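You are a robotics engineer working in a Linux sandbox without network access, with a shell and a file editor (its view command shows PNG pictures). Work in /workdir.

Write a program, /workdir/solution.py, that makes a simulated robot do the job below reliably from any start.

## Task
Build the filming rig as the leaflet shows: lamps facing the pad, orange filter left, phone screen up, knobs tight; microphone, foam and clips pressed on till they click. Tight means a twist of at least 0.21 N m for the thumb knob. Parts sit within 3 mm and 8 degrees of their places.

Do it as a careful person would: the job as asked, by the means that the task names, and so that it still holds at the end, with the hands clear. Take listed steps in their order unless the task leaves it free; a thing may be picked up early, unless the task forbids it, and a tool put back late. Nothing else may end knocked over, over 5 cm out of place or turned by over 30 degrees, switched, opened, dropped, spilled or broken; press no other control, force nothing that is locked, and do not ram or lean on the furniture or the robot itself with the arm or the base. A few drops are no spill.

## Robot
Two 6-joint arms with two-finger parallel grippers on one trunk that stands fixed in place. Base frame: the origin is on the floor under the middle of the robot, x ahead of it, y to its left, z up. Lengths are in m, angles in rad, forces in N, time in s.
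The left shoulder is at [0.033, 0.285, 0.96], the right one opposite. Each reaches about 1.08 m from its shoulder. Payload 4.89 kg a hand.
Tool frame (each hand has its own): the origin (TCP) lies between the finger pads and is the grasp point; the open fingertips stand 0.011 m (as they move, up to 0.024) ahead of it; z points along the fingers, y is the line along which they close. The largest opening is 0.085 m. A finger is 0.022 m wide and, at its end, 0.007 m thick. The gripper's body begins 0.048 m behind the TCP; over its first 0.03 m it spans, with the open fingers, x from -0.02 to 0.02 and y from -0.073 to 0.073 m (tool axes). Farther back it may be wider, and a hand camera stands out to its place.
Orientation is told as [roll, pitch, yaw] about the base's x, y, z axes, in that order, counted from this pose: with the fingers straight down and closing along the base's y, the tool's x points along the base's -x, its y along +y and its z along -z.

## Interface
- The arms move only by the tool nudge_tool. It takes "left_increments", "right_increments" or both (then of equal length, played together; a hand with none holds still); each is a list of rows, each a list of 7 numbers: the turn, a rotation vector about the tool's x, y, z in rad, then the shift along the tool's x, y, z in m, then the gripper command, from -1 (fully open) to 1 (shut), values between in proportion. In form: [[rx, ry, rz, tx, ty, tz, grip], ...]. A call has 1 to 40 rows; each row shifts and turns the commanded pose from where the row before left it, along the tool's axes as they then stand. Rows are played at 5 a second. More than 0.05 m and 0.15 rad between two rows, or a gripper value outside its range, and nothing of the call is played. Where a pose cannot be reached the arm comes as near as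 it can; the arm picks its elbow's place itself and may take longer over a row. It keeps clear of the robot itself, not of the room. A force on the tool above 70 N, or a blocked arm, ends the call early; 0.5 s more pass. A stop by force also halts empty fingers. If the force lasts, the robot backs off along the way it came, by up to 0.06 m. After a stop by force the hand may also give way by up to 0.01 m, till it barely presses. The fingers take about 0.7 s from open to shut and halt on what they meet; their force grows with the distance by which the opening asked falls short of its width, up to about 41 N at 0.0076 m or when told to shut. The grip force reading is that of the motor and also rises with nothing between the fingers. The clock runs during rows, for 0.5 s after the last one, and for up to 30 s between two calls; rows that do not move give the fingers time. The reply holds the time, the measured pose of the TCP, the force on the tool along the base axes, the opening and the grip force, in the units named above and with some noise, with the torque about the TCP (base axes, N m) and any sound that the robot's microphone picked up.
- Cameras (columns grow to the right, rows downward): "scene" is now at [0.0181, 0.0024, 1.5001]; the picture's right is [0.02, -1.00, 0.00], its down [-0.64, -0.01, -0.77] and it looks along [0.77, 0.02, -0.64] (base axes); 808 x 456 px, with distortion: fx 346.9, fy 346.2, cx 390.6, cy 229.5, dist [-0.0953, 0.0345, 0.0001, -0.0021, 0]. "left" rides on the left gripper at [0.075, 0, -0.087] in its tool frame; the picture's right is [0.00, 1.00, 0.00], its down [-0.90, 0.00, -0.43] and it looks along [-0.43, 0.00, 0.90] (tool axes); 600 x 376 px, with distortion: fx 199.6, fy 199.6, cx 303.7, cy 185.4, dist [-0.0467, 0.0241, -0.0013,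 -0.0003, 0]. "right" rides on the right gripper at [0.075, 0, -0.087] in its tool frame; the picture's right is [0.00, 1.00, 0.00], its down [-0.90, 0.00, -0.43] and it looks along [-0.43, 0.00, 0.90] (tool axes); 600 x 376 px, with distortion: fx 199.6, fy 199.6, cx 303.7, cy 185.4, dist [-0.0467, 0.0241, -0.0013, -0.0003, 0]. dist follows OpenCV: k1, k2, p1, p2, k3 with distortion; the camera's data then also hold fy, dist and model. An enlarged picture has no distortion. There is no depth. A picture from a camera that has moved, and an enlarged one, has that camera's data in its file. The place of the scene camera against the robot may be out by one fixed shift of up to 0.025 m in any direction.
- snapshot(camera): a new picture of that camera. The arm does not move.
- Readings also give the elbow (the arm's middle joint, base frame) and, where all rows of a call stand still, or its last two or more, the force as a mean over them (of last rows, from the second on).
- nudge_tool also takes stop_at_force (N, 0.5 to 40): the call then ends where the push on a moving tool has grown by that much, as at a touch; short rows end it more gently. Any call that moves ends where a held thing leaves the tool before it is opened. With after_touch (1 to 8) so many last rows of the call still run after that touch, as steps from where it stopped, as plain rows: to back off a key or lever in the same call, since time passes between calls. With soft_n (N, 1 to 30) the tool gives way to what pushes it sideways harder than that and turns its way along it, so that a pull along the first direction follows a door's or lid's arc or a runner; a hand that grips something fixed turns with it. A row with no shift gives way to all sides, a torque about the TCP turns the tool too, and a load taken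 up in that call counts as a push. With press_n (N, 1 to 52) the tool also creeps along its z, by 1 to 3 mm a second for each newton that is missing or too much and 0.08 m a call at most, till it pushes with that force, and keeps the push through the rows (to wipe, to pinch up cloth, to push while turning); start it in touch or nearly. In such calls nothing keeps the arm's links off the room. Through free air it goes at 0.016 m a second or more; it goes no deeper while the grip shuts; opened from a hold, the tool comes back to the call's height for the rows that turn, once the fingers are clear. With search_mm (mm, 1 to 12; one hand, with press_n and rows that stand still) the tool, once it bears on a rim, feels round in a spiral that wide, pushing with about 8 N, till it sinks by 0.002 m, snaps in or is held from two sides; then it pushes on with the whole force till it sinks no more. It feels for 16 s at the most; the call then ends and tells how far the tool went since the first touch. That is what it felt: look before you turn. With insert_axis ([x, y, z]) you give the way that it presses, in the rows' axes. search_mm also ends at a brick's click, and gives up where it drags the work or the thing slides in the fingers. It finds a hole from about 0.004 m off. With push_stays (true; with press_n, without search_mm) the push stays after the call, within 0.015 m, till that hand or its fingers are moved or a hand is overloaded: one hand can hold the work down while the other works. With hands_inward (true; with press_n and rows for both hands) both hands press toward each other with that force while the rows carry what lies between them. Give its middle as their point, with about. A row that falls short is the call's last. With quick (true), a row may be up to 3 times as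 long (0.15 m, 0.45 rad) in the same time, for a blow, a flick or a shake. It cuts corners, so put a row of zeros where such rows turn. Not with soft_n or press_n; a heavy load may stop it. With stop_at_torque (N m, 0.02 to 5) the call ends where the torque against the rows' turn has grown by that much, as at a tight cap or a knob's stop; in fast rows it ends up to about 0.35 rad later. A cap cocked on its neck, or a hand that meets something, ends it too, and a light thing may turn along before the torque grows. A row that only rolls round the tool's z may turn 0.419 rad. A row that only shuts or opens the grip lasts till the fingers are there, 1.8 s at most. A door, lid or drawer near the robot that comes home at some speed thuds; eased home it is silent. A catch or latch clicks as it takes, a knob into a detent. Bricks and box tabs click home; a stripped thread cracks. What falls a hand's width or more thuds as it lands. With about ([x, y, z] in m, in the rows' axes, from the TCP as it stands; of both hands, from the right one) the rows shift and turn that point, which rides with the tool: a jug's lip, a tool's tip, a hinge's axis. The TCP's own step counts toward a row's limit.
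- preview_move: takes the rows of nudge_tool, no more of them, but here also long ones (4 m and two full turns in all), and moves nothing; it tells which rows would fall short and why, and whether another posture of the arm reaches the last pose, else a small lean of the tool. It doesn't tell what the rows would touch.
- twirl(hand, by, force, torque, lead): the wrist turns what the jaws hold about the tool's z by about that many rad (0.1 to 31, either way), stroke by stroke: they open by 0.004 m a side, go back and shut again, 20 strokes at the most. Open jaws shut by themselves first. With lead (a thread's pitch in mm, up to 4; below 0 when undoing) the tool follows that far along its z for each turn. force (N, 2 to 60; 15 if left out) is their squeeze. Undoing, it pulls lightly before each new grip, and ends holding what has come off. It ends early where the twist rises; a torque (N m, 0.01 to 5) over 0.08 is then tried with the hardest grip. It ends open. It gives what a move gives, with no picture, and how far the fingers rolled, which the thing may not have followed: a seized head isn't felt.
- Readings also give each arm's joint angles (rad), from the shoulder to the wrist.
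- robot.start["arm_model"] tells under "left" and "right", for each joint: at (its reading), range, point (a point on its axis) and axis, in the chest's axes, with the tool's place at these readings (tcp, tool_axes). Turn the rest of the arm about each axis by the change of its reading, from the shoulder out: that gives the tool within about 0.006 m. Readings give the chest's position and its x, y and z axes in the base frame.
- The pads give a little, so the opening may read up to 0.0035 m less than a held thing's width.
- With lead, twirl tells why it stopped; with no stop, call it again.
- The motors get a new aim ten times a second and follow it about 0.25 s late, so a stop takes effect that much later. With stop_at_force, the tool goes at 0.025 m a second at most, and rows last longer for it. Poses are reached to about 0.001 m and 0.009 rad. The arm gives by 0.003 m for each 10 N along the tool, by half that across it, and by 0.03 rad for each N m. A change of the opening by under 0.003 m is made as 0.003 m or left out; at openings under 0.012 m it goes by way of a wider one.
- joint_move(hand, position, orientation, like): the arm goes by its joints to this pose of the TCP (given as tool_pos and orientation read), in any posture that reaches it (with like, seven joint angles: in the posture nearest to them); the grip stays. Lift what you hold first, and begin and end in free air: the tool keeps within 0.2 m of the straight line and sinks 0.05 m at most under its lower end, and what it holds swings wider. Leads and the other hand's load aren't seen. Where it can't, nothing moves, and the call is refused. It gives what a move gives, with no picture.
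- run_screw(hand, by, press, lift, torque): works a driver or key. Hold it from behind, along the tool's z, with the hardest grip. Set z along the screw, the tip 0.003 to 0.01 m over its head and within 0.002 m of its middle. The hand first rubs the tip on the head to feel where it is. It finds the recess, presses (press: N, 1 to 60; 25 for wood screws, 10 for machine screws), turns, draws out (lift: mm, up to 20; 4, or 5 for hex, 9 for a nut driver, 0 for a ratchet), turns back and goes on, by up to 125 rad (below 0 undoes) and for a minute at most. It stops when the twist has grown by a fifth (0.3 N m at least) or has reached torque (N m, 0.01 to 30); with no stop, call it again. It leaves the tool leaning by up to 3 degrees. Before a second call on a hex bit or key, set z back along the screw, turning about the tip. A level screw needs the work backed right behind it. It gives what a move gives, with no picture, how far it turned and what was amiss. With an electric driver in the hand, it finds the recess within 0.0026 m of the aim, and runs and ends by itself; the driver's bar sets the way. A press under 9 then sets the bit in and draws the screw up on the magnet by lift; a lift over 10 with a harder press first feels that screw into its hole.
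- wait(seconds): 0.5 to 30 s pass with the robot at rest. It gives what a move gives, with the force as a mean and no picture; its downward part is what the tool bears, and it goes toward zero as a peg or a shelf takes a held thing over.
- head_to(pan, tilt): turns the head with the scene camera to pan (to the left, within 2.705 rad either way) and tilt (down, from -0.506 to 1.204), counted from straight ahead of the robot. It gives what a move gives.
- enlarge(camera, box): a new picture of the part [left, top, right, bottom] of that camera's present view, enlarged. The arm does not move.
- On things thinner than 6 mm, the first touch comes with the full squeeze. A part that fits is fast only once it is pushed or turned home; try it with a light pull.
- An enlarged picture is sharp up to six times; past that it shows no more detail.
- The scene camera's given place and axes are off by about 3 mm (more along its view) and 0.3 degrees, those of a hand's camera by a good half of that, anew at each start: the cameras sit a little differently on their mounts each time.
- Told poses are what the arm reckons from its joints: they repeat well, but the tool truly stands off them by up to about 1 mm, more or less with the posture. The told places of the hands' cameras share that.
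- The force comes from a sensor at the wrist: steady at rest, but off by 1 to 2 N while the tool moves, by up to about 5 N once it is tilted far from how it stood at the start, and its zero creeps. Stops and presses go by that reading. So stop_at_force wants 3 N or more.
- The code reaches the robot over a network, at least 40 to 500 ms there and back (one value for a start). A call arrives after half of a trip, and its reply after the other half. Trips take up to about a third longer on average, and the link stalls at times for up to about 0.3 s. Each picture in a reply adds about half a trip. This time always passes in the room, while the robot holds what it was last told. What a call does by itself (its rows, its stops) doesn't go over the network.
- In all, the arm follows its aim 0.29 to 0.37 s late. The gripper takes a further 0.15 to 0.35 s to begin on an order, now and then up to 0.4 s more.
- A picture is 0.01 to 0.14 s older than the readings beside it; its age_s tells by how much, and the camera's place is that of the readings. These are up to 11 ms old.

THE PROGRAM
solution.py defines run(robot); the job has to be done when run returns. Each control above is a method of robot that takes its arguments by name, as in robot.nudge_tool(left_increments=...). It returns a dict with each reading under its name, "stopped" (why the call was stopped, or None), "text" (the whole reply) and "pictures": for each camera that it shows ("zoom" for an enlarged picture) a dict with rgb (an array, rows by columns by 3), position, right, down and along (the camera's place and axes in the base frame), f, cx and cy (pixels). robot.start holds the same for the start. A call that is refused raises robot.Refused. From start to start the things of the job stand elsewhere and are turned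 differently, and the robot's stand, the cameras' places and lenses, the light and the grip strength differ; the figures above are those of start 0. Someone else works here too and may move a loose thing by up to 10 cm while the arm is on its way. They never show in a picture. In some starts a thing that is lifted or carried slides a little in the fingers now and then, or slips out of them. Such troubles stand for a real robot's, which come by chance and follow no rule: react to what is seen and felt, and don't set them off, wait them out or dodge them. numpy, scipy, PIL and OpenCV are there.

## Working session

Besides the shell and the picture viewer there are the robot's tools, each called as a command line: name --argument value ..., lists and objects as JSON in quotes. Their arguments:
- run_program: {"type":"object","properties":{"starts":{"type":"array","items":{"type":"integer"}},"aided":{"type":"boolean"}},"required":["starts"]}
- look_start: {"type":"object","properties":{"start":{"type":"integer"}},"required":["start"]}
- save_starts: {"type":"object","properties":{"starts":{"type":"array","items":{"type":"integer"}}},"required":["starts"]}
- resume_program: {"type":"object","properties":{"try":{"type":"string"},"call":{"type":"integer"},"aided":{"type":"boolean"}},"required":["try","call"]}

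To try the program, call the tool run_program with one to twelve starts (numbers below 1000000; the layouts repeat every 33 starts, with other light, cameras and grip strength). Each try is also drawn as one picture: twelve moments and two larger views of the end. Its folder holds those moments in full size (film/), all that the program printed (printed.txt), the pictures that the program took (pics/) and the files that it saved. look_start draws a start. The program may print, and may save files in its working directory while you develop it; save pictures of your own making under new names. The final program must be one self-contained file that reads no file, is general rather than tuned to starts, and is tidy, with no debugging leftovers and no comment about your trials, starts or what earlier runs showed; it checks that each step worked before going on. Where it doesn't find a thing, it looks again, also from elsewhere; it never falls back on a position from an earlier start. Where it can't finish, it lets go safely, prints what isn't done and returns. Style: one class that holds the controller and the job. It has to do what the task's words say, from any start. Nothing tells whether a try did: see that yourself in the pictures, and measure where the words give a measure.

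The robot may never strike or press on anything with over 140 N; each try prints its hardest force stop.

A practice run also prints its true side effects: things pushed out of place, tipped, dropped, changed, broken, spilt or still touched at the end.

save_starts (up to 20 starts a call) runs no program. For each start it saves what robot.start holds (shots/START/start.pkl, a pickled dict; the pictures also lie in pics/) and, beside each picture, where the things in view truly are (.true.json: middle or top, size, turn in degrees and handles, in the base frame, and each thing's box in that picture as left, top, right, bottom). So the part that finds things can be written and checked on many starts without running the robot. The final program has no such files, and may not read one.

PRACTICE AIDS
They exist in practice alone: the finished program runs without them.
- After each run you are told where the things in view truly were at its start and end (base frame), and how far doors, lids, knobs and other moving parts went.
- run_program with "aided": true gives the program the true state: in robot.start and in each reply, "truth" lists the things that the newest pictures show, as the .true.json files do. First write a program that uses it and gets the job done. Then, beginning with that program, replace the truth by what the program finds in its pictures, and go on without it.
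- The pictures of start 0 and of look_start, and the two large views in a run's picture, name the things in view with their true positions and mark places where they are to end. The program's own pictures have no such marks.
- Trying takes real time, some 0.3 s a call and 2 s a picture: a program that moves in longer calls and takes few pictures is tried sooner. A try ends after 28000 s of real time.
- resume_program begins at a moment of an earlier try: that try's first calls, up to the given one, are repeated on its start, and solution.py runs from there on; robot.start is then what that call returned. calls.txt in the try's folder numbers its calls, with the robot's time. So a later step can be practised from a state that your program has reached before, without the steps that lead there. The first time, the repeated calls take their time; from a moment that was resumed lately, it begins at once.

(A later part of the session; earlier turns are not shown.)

View /workdir/tmp/m.png

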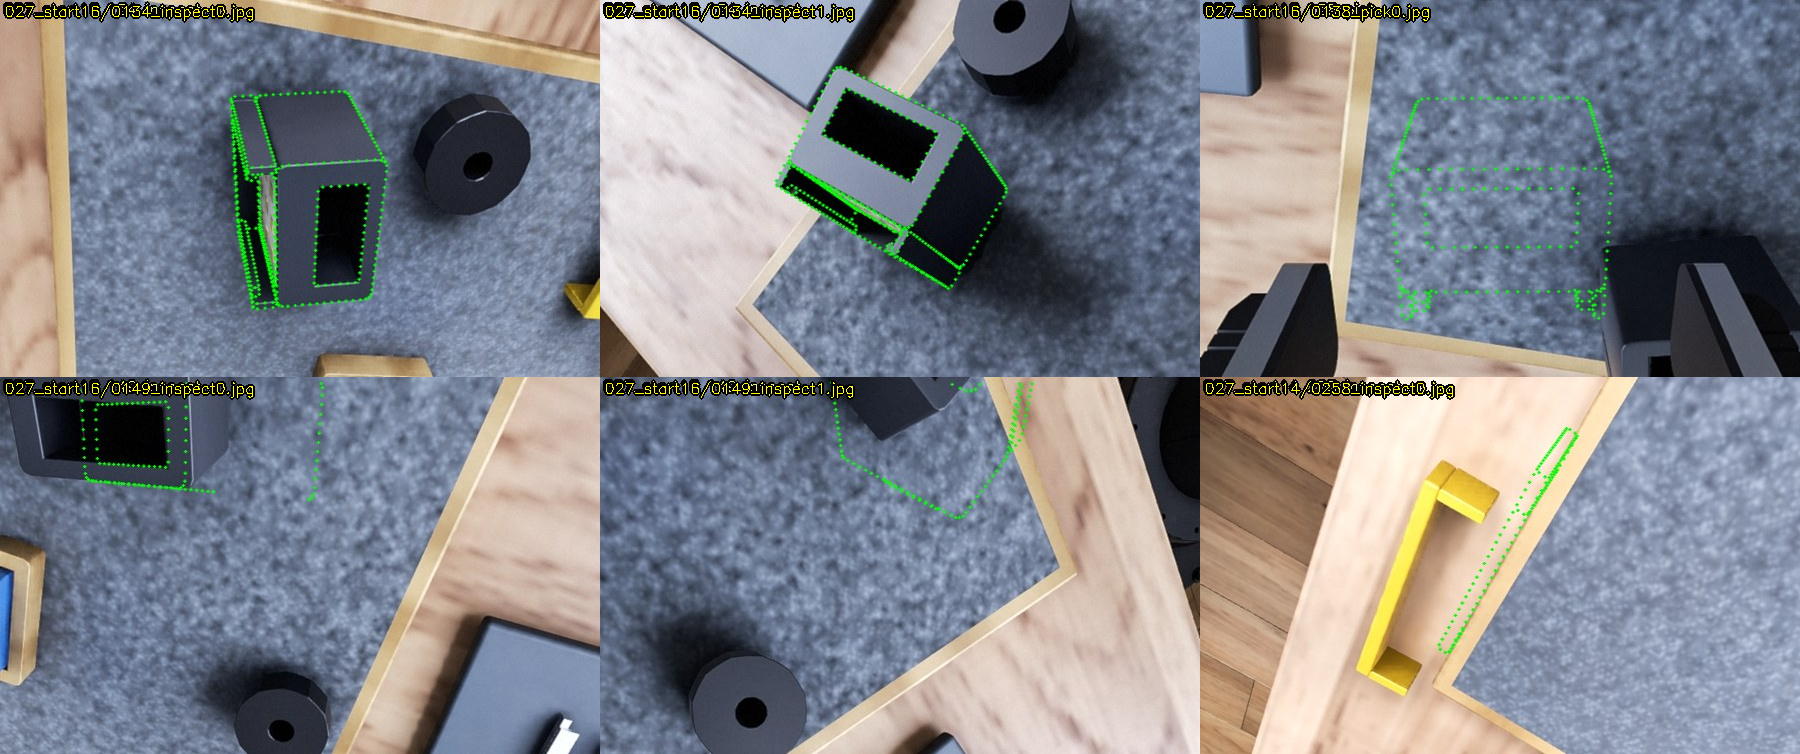

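```bash
cd /workdir; wc -l src/*.py; cat src/m_class.py
```

```text
   192 src/a_geom.py
    88 src/b_shapes.py
   202 src/c_vision.py
   130 src/d_arm.py
   255 src/e_find.py
   173 src/f_kinds.py
   460 src/m_class.py
    98 src/n_plan.py
   579 src/o_act.py
  2177 total


# ---------------------------------------------------------------- the robot and its job

ON_TABLE = [0.004, 0.004, 0.0005, 0.001, 0.001, 0.02]
PARKED = {name: pose((0.4, -0.45 * side, 1.16), DOWN) for name, side in SIDE.items()}
OVERHEAD = {name: pose((0.65, -0.2 * side, 1.15), DOWN) for name, side in SIDE.items()}


class Trouble(Exception):
    """Something did not work out; look tells whether things may lie otherwise than thought."""

    def __init__(self, reason, look=True):
        super().__init__(reason)
        self.look = look


class RigBuilder:
    """Controls the robot and does the job."""

    def __init__(self, robot):
        self.robot, self.reply = robot, robot.start
        self.kinds, self.models = part_kinds(), fixture_shapes()
        self.things = [Record(kind=kind, shape=kind.shape, pose=None, support=0.0, host=None, hint=None, misses=[], pressed=False)
                       for kind in self.kinds.values() for _ in range(kind.count)]
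        self.fixtures, self.decoys, self.hands = [], [], {}
        self.wall, self.steps, self.base = 0.65, leaflet_steps(), None
        self.clicks, self.surveys, self.mishaps, self.stale = 0, 0, 0, True
        for name in SIDE:
            hand = self.hands[name] = Record(name=name, gap=FULL_OPEN, load=None, views=[], retreat=[], calibrated=False, lens=robot.start["pictures"][name])
            hand.aim = self.measured(hand)
            hand.mount = hand.told_mount = inv(hand.aim) @ told_pose(hand.lens)

    # ------------------------------------------------------------ moving

    def reading(self, hand, name):
        return np.array(self.reply[f"{hand.name}_{name}"], float)

    def measured(self, hand):
        turn = Rotation.from_euler("xyz", self.reading(hand, "orientation")).as_matrix()
        return pose(self.reading(hand, "tool_pos"), turn @ DOWN)

    def play(self, hand, poses, rest=2, **options):
        """Sends the hand through the poses and lets it come to rest. Tells whether it went all the way.

        The robot takes rows to four decimals, so each row makes up for the rounding of those before it.
        """
        chain, rows = [hand.aim], []
        for T in poses:
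            step = inv(chain[-1]) @ T
            rows.append(np.r_[rotvec(step[:3, :3]), step[:3, 3]].round(4))
            chain.append(chain[-1] @ pose(rows[-1][3:], rot(rows[-1][:3])))
        rows = np.c_[rows + [np.zeros(6)] * rest, np.full(len(rows) + rest, 1 - 2 * hand.gap / FULL_OPEN)]
        for chunk in np.array_split(rows, -(-len(rows) // 40)):
            self.reply = self.robot.nudge_tool(**{hand.name + "_increments": chunk.tolist()}, **options)
            self.clicks += any(sound in str(self.reply.get("heard")) for sound in ("click", "snap"))
            log("   play", hand.name, len(chunk), options, brief(self, hand, chain[-1]))  #D
            stop = self.reply["stopped"] or ("out of reach" if "out of reach" in self.reply["text"] else "")
            if stop:
                break
        here = self.measured(hand)
        if "as far along as the tool got" in stop:
            way = path(chain[:1] + chain, 0.1 * MM)
            hand.aim = way[np.linalg.norm(inv(here) @ way - np.eye(4), axis=1).dot([0.05, 0.05, 0.05, 1]).argmin()]
        else:
            hand.aim = here if stop or "press_n" in options else chain[-1]
        if "left the tool" in stop and hand.load and len(poses):
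            self.play(hand, [], 5)
            self.check_grip(hand)
            raise Trouble("it slipped in the fingers", look=False)
        return not stop and np.linalg.norm(here[:3, 3] - chain[-1][:3, 3]) < 4 * MM

    def reckon(self, hand):
        """In free air, takes up what the aim has strayed from the arm beyond the arm's own scatter."""
        here = self.measured(hand)
        shift, turn = here[:3, 3] - hand.aim[:3, 3], rotvec(here[:3, :3] @ hand.aim[:3, :3].T)
        hand.aim = pose(here[:3, 3] - np.clip(shift, -0.4 * MM, 0.4 * MM), rot(-np.clip(turn, -0.004, 0.004)) @ here[:3, :3])

    def settle(self, hand, goal, back, tip=0 * Z, within=0.2 * MM):
        """Brings the given point of the tool exactly onto the line that leads back from a near goal.

        Each move ends a little off in a way of its own, so it is repeated till one ends well.
        """
        self.play(hand, line(hand.aim, goal, 0.004), 3)
        self.reckon(hand)
        for number in range(10):
            miss = place(self.measured(hand), tip) - place(goal, tip)
            miss -= unit(back) * (miss @ unit(back))
            log("   settle", 1000 * miss)  #D
            if np.linalg.norm(miss) < within * (1 + 0.1 * number):
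                break
            hand.aim = shifted(hand.aim, miss * (0.4 if number else 0.2))
            self.play(hand, [shifted(goal, 1.2 * MM * (unit(back) - unit(miss))), goal], 3)

    def creep(self, hand, goal, force, step):
        """Goes straight to the goal in steps of that length, but stops at a touch. Tells whether it got there."""
        return self.play(hand, line(hand.aim, goal, step), stop_at_force=force)

    def set_gap(self, hand, gap):
        hand.gap = float(np.clip(gap, 0, FULL_OPEN))
        self.play(hand, [], 1)

    def opening(self, hand):
        return float(np.clip(self.reading(hand, "opening"), 0, FULL_OPEN))

    def obstacles(self, without=None):
        return [thing for thing in self.things + self.fixtures
                if thing is not without and thing.pose is not None and not self.holder(thing)]

    def loose(self):
        return [thing for thing in self.things[1:] if thing.host is None]

    def clearance(self, hand, poses, balls, obstacles=None, far=0.03, passing=False):
        """For each pose, how near the arm and the balls that ride on its tool come to anything, counted up to far.

        In passing the arm may use some of the berth that is given to the wall.
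        """
        links = arm_at(hand.name, joints_of(hand.name, poses)[0])[1]
        points = np.concatenate([place(poses, balls[:, :3]), links], 1)
        radii = np.r_[balls[:, 3], np.full(links.shape[1], LINK_RADIUS)]
        gaps = np.minimum((np.minimum(points[..., 2] - TABLE, self.wall + 0.03 * passing - points[..., 1]) - radii).min(1), far)
        lows, highs = (points - radii[:, None]).min(1) - far, (points + radii[:, None]).max(1) + far
        for thing in [self.idle_arm(hand)] + (self.obstacles() if obstacles is None else obstacles):
            corners = place(thing.pose, thing.shape.corners)
            near = (lows < corners.max(0)).all(1) & (highs > corners.min(0)).all(1) & (gaps > -0.005)
            gaps[near] = np.minimum(gaps[near], gap_to(thing.shape, thing.pose, points[near], radii, far).min(1))
        return gaps

    def idle_arm(self, hand):
        """The room that the other arm takes up while it waits."""
        return Record(shape=self.models["arm"], pose=shifted(PARKED[hand.name], -2 * PARKED[hand.name][1, 3] * Y))

    def outline(self, hand):
        """Balls that cover the hand as it is now, with what it holds."""
        balls = hand_balls(self.opening(hand))
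        return np.vstack([balls, part_balls(hand.load.shape, hand.hold)]) if hand.load else balls

    def route(self, hand, goal):
        """A way to the goal that rises (after backing out, if need be), swings over all things and sinks; None if there is none."""
        balls = self.outline(hand)

        def room(poses):
            return self.clearance(hand, poses, balls, passing=True)

        def ramps(T):
            least = min(room(T[None])[0] - 1.5 * MM, 10 * MM)
            outs = [-back * T[:3, 2] for back in (0, 0.07, 0.14)] + list(0.03 * rot(np.arange(8)[:, None] * np.pi / 4 * Z) @ X)
            for out, height in product(outs, (0, 0.03, 0.07, 0.12, 0.18, 0.26)):
                stops = [T] + [shifted(T, out)] * int(out.any())
                stops += [raised(hand.name, stops[-1], height)] * (height > 0)
                poses = np.concatenate([T[None]] + [line(A, B, 0.025) for A, B in zip(stops, stops[1:])])
                if room(poses).min() >= least and not (out.any() and reach_room(hand.name, poses).min() < 0):
                    yield np.linalg.norm(out) + height, poses
                    if height > 0.2:
                        return

        if np.abs(inv(hand.aim) @ goal - np.eye(4)).max() < 0.2:
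            straight = np.concatenate([hand.aim[None], line(hand.aim, goal, 0.005)])
            gaps = room(straight)
            if gaps.min() > min(gaps[0], gaps[-1], 8 * MM) - MM and reach_room(hand.name, straight).min() > 0:
                return line(hand.aim, goal, 0.015)
        pairs = sorted(product(ramps(hand.aim), ramps(goal)), key=lambda pair: pair[0][0] + pair[1][0])
        for stops, ((_, up), (_, down)) in product(([], [OVERHEAD[hand.name]]), pairs):
            stops = [up[-1], *stops, down[-1]]
            across = np.concatenate([up[-1:]] + [swing(hand.name, A, B) for A, B in zip(stops, stops[1:])])
            if (place(across, balls[:, :3])[..., 2] - balls[:, 3]).min() > TABLE + 0.065 and room(across).min() > 0.018:
                return np.concatenate([up[1:], across[1:], down[::-1][1:]])
        return None

    def clear_way(self, hand):
        """Takes the other hand out of this one's way."""
        for other in self.hands.values():
            if other is not hand and np.linalg.norm(other.aim[:3, 3] - PARKED[other.name][:3, 3]) > 0.02:
                self.follow(other, PARKED[other.name])

    def travel(self, hand, goal):
        """Takes the hand to the goal through free air."""
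        self.clear_way(hand)
        self.follow(hand, goal)

    def follow(self, hand, goal):
        way = self.route(hand, goal)
        if way is None:
            raise Trouble("no free way for the arm", look=False)
        self.play(hand, way)
        if self.reply["stopped"] or np.linalg.norm(self.measured(hand)[:3, 3] - goal[:3, 3]) > 0.015:
            raise Trouble("the arm was held up on its way")
        self.reckon(hand)

    # ------------------------------------------------------------ looking

    def blockers(self, hand, tool, past_load=True):
        """What is in the way of the hand's camera: fingers, palm and the held part."""
        gap = self.opening(hand)
        found = [(self.models["finger"], tool @ pose((0, side * gap / 2, tip_reach(gap)), rot(Z * np.pi * (side < 0))))
                 for side in (-1, 1)] + [(self.models["palm"], tool)]
        return found + [(hand.load.shape, tool @ hand.hold)] if past_load and hand.load else found

    def window(self, hand, tool, point, radius):
        """The middle and half the size of the part of the camera's picture that shows the surroundings of a point."""
        lens = hand.lens
        seen = place(inv(tool @ hand.mount), point)
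        ray = seen[:2] / seen[2]
        middle = lens["f"] * ray * (1 + lens["dist"][0] * (ray @ ray) + lens["dist"][1] * (ray @ ray) ** 2)
        size = np.array(lens["rgb"].shape[1::-1])
        half = size / 2 * np.clip(2 * lens["f"] * radius / seen[2] / size[1], 0.167, 1)
        return np.clip(middle + [lens["cx"], lens["cy"]], half, size - half), half

    def imagine(self, hand, tool, point, radius):
        """The view, without its picture, that shoot would give from that pose of the tool."""
        lens, (middle, half) = hand.lens, self.window(hand, tool, point, radius)
        zoom = len(lens["rgb"]) / 2 / half[1]
        return Record(rgb=lens["rgb"], pose=tool @ hand.mount, f=zoom * lens["f"], blockers=self.blockers(hand, tool),
                      centre=zoom * ([lens["cx"], lens["cy"]] - middle + half))

    def shoot(self, hand, point, radius, past_load=True):
        """An enlarged picture of the surroundings of a point, from where the hand is."""
        middle, half = self.window(hand, hand.aim, point, radius)
        picture = self.robot.enlarge(camera=hand.name, box=np.r_[middle - half, middle + half].tolist())["pictures"]["zoom"]
        tool = told_pose(picture) @ inv(hand.told_mount)
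        view = make_view(picture, tool @ hand.mount, self.blockers(hand, tool, past_load))
        view.tool = tool
        return view

    def calibrate(self, hand):
        """Finds how the hand's camera really sits, from where it sees the open fingertips."""
        view = self.shoot(hand, place(hand.aim, -0.002 * Z), 0.04)
        view.blockers = []
        T, support = refine(self.models["fingertips"], view.tool, [view], [0.0025] * 3 + [0.004] * 3)
        log("calibrate", hand.name, support, 1000 * (inv(T) @ view.pose - hand.mount)[:3, 3])  #D
        if support > 0.6:
            hand.mount = inv(T) @ view.pose
        return support > 0.6

    def veiled(self, thing, eyes):
        """For each of these places of a camera, the share of the part that other things hide."""
        marks = place(thing.pose, thing.shape.skin[::len(thing.shape.skin) // 16 + 1])
        return np.mean([np.any([hidden(shape, place(inv(T), eyes), place(inv(T), mark)) for shape, T in self.others(thing)], 0)
                        for mark in marks], 0)

    def vantages(self, hand, point, distance, sight, thing=None, upright=0.0):
        """Tool poses from which the camera sees the point along about that sight, and most of the thing, best first.

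        With upright the picture's long side is kept across the table.
        """
        leans = [rot(np.radians(lean) * rot(Z * np.radians(way)) @ X)
                 for lean in (0, 10, 20, 30, 40, 50) for way in (range(0, 360, 30) if lean else [0])]
        ray = hand.mount[:3, :3] @ unit(np.array([0, -0.33, 1]))
        spins = rot(np.radians(np.arange(0, 360, 20))[:, None] * Z) @ DOWN @ turn_onto(ray, Z)
        poses = np.tile(np.eye(4), (len(leans) * len(spins), 1, 1))
        poses[:, :3, :3] = (np.array(leans)[:, None] @ spins).reshape(-1, 3, 3)
        sights = poses[:, :3, :3] @ ray
        poses[:, :3, 3] = point - distance * sights - poses[:, :3, :3] @ hand.mount[:3, 3]
        journey = np.abs(joints_of(hand.name, poses)[0] - joints_of(hand.name, hand.aim)[0]).max(1)
        cost = angle(sights, sight) + 0.1 * journey + upright * np.abs(poses[:, 0, 1])
        if thing is not None:
            cost += 1.5 * np.repeat(self.veiled(thing, point - distance * sights[::len(spins)]), len(spins))
        order = np.argsort(cost)
        poses = poses[order[reach_room(hand.name, poses[order]) > 0.005]]
        for batch in np.array_split(poses, len(poses) // 40 + 1):
            yield from batch[self.clearance(hand, batch, self.outline(hand)) > 0.02]

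    def survey(self):
        """Overlapping pictures of the whole working area, each time from other places."""
        views, sight = [], -Z + 0.25 * min(self.surveys, 1) * rot(2.4 * self.surveys * Z) @ X
        self.surveys += 1
        for name, columns in (("right", (-0.44, -0.2, 0.04)), ("left", (0.27, 0.5))):
            hand = self.hands[name]
            for row, x in enumerate((0.66, 0.82, 0.98)):
                for y in columns[::(-1) ** row]:
                    views += self.look(hand, np.array([x, y, TABLE]), 0.14, 0.4, sight, upright=0.7)
        return views

    def look(self, hand, point, radius, distance, sight, thing=None, upright=0.0):
        """A list with a picture of that place, if the hand can get a view of it."""
        for goal in islice(self.vantages(hand, point, distance, sight, thing, upright), 6):
            if self.route(hand, goal) is not None:
                self.travel(hand, goal)
                hand.calibrated = hand.calibrated or self.calibrate(hand)
                return [self.shoot(hand, point, radius)]
        return []

    def find_furniture(self, views):
        """Finds the trays and the leaflet, and from them the table's front edge, the wall and where the holders have their parts."""
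        for name, side in SIDE.items():
            shape, T = self.models[name + " tray"], tray_pose(views, np.array([0.83, 0.06 - 0.305 * side, TABLE]))
            T = refine(shape, T, views, [0.002, 0.002, 1e-5, 1e-5, 1e-5, 0.01])[0]
            self.fixtures.append(Record(shape=shape, pose=T))
        left, right = (tray.pose for tray in self.fixtures)
        self.middle = (left[:3, 3] + right[:3, 3]) / 2
        self.front, self.wall = self.middle[0] - 0.195, self.middle[1] + 0.61
        self.fixtures.append(Record(shape=self.models["leaflet"], pose=leaflet_pose(views, self.middle)))
        self.area = self.middle[:2] + [[-0.24, -0.62], [0.28, 0.6]]
        holders = {"upright": [left @ pose((0.12, -0.1, 0.008)), right @ pose((0.12, 0.1, 0.008))],
                   "microphone": [right @ pose((0.11, -0.09, 0.008))],
                   "orange filter": [left @ pose((-0.035, -0.015, 0.008), rot(Z * np.pi / 2))],
                   "blue filter": [right @ pose((-0.035, 0.015, 0.008), rot(Z * np.pi / 2))]}
        for thing in self.things:
            if thing.kind.name in holders:
                thing.pose = holders[thing.kind.name].pop()

    def mask(self, views, things):
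        """Marks what these things and the wall hide in the views; parts may lie on the plates of trays and base."""
        beyond = [np.array(list(product(xs, ys, [0]))) for xs, ys in (((-0.4, 0, 0.4), (0.635, 0.9)), ((-0.5, -0.2), (0.4, 0.9)))]
        for view in views:
            cover(view, beyond, pose(self.middle))
            for thing in things:
                cover(view, thing.shape.solids[int(thing.shape.radius > 0.15):] or thing.shape.solids, thing.pose)

    def take_stock(self):
        """Looks the whole table over and finds the base and all loose parts, the most telling ones first."""
        views = self.survey()
        if not self.fixtures:
            self.find_furniture(views)
        self.mask(views, self.fixtures)
        self.find_base(views)
        self.check_rig()
        bare = copies(views)
        self.mask(views, [self.base] + [thing for thing in self.things if thing.host])
        doubtful = []
        for thing in [thing for thing in self.loose() if not self.holder(thing)]:
            fit = self.recheck(thing, bare if self.aloft(thing) else views)
            if fit[1] > 0.45:
                self.mask(views, [thing])
            else:
                doubtful.append((thing, fit))
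                thing.pose = None
        for thing, (T, score) in doubtful:
            if thing.kind.name == "lamp" and self.surveys == 1:
                for view in views:
                    cover(view, self.base.shape.solids, self.base.pose)
            thing.pose = self.find(thing, views, bare, [] if T is None else [(T, score + 0.21)])
            log("stock", thing.kind.name, "" if thing.pose is None else lying(thing.pose, thing.shape), "" if T is None or thing.pose is None else moved(T, thing.pose, thing.shape))  #D
            self.mask(views, [thing] * (thing.pose is not None))
        show("survey", views, [(t.shape, t.pose) for t in self.obstacles() if hasattr(t, "kind")])  #D
        self.stale = False

    def recheck(self, thing, views):
        """The pose of a loose part near where it was last seen, and its merit."""
        if thing.pose is None:
            return None, 0.0
        views = showing(views, thing.shape, thing.pose)
        T, support = refine(thing.shape, thing.pose, views, [0.002, 0.002, 0.0005, 0.02, 0.02, 0.03], self.others(thing))
        log("  recheck", thing.kind.name, "%.2f %.2f" % (support, merit(thing.shape, T, views, support)), moved(thing.pose, T, thing.shape))  #D
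        return thing.pose, merit(thing.shape, T, views, support)

    def find(self, thing, views, bare, fits):
        """The likeliest pose of a loose part, of the given fits and those that the views suggest; None if there is none.

        The bare views also show what lies on the rig.
        """
        kind, shape = thing.kind, thing.shape

        def score(fit):
            middle = place(fit[0], shape.middle)
            taken = any(np.linalg.norm(place(other.pose, other.shape.middle) - middle) < 0.012 for other in self.obstacles(thing))
            return fit[1] - taken - (middle[0] < self.front - 0.025) - 0.15 * sum(name == kind.name and np.linalg.norm(point - middle) < 0.015 for name, point in self.decoys)

        spots = [spot for tone in kind.tones for spot in likely_spots(views, tone, 0.8 * shape.radius, self.area, 4)]
        if spots:
            fits.append(search(kind, views, spots))
        if thing.hint is not None and max(map(score, fits), default=0) < 0.6:
            spots += [spot for tone in kind.tones for spot in likely_spots(bare, tone, 0.8 * shape.radius, thing.hint[:2] + [[-0.1], [0.1]], 2)]
            spreads = [0.005 + 0.3 * shape.radius] * len(spots) + [0.01, 0.03, 0.03, 0.06, 0.06]
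            fits += [rummage(kind, bare, spots + 5 * [thing.hint], spreads, ground) for ground in self.reliefs(thing)]
            fits += [self.recheck(Record(**{**vars(thing), "pose": self.seat(spot)[0]}), bare)
                     for spot in self.next_step() if spot.kind == kind.name and spot.part is None]
        log("  shares", np.array([fit[1] for fit in fits]), np.array([score(fit) for fit in fits]))  #D
        return max((fit for fit in fits if score(fit) > 0.2), key=score, default=(None, 0))[0]

    def reliefs(self, thing):
        """What the part may have come to rest on: the low things alone and, if there are any, the high ones too."""
        things = [other for other in self.obstacles(thing) if other is not self.fixtures[2]]
        low = [other for other in things if other.pose[2, 3] < TABLE + 0.1]
        return [relief(low)] + [relief(things)] * (len(low) < len(things))

    def aloft(self, thing):
        """Whether a loose part was last seen on top of something."""
        return thing.pose is not None and place(thing.pose, thing.shape.corners)[:, 2].min() > MAT + 0.016

    def rig_shape(self):
        """The base with all that is built on it, as one shape."""
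        base = self.things[0]
        solids = [(place(inv(base.pose) @ thing.pose, points), tone) for thing in self.things if thing.host
                  for points, tone in zip(thing.shape.solids, thing.shape.tones)]
        return make_shape(list(zip(base.shape.solids, base.shape.tones)) + solids, pitch=4) if solids else base.shape

    def find_base(self, views):
        """Finds the base roughly, with what is built on it."""
        base = self.things[0]
        rig = Record(**{**vars(base.kind), "shape": self.rig_shape()})
        if self.base is None:
            base.pose = search(rig, views, likely_spots(views, "slate", 0.13, self.area, 4) or [self.middle])[0]
        else:
            fits = [refine(rig.shape, guess, views, ON_TABLE)
                    for guess in (base.pose, search(rig, views, [place(base.pose, rig.shape.middle)], 8)[0])]
            log("rig", np.array([fit[1] for fit in fits]), moved(base.pose, fits[1][0], base.shape))  #D
            self.relocate(base, fits[int(fits[1][1] > fits[0][1] + 0.1)][0])

    def check_rig(self):
        """Takes a close look at the base and what is built on it. Parts that have left their places count as loose again."""
        base, shape, first = self.things[0], self.rig_shape(), self.steps[0][0]
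        point = place(base.pose, shape.middle)
        views = self.look_around(self.nearest_hand(point), point, 0.14, 0.23 + shape.high[2], 2, 0.3)
        T, support = refine(shape, base.pose, views, ON_TABLE)
        log("base", support, moved(base.pose, T, base.shape), lying(T, base.shape)); show("base", views, [(shape, T)])  #D
        if support < 0.5:
            raise Trouble("the base can't be found")
        self.relocate(base, T)
        self.base, first.part, first.fast = base, base, True
        for spot in [spot for step in self.steps[1:] for spot in step if spot.part]:
            if any(support.part is None for support in [spot.host] + spot.posts) or not self.confirm(spot.part, spot, views, 4.5 * MM):
                spot.part.host, spot.part.hint = None, spot.part.pose[:3, 3].copy()
                spot.part, spot.fast = None, False
            elif self.slid_out(spot):
                spot.fast = False

    def others(self, thing):
        """The things around this one, as they may hide it."""
        return [(other.shape, other.pose) for other in self.obstacles(thing)]

    def look_around(self, hand, point, radius, distance, count, lean=0.45, thing=None):
        """Pictures of a place, or of the thing there, from several sides, which change with each mishap."""
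        outward = unit((point - SHOULDER * [1, SIDE[hand.name], 1]) * [1, 1, 0])
        views = [view for way in np.linspace(-1.3, 1.3, count) + 0.9 * self.mishaps
                 for view in self.look(hand, point, radius, distance, rot(lean * np.cross(rot(way * Z) @ outward, Z)) @ -Z, thing)]
        if not views:
            raise Trouble("the cameras can't get a view of it")
        return views

    def nearest_hand(self, point):
        return self.hands["left" if point[1] > 0 else "right"]

    def inspect(self, thing):
        """Looks closely at a loose part and finds how it lies."""
        shape, point = thing.shape, place(thing.pose, thing.shape.middle)
        views = self.look_around(self.nearest_hand(point), point, shape.radius + 0.015, max(0.19, 2 * shape.radius + 0.03), 2, thing=thing)

        def fitted(guess):
            T, support = refine(shape, guess, views, [0.002] * 3 + [0.03] * 3, self.others(thing))
            return merit(shape, T, views, support), support, T

        fits = [fitted(thing.pose)]
        if not self.aloft(thing):
            masked = copies(views)
            self.mask(masked, [other for other in self.obstacles(thing) if other.shape.high[2] < 0.1])
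            fits.append(fitted(search(thing.kind, masked, [point], 3)[0]))
        if max(fit[1] for fit in fits) < 0.75:
            fits += [fitted(T) for T in wander(shape, thing.pose, views, pose(point), [0.006] * 3 + [0.2] * 3)]
        if max(fit[1] for fit in fits) < 0.7:
            fits += [fitted(rummage(thing.kind, views, [point], [0.3 * shape.radius], ground)[0]) for ground in self.reliefs(thing)]
        if thing.kind.name in FLAT:
            fits.append(fitted(max(fits, key=lambda fit: fit[0])[2] @ pose(2 * shape.skin[:, 2].mean() * Z, rot(np.pi * X))))
        score, thing.support, T = max(fits, key=lambda fit: fit[0] + 0.005 * fit[2][2, 2])
        log("inspect", thing.kind.name, "support %.2f of" % thing.support, np.array([f[1] for f in fits]), np.array([f[0] for f in fits]), moved(thing.pose, T, shape), lying(T, shape)); show("inspect", views, [(shape, T)])  #D
        if thing.support < 0.5 or score < 0.45 - 0.03 * self.mishaps:
            self.decoys.append((thing.kind.name, point))
            thing.pose, thing.hint = None, point
            raise Trouble("it is not where it was")
        thing.pose = T
```

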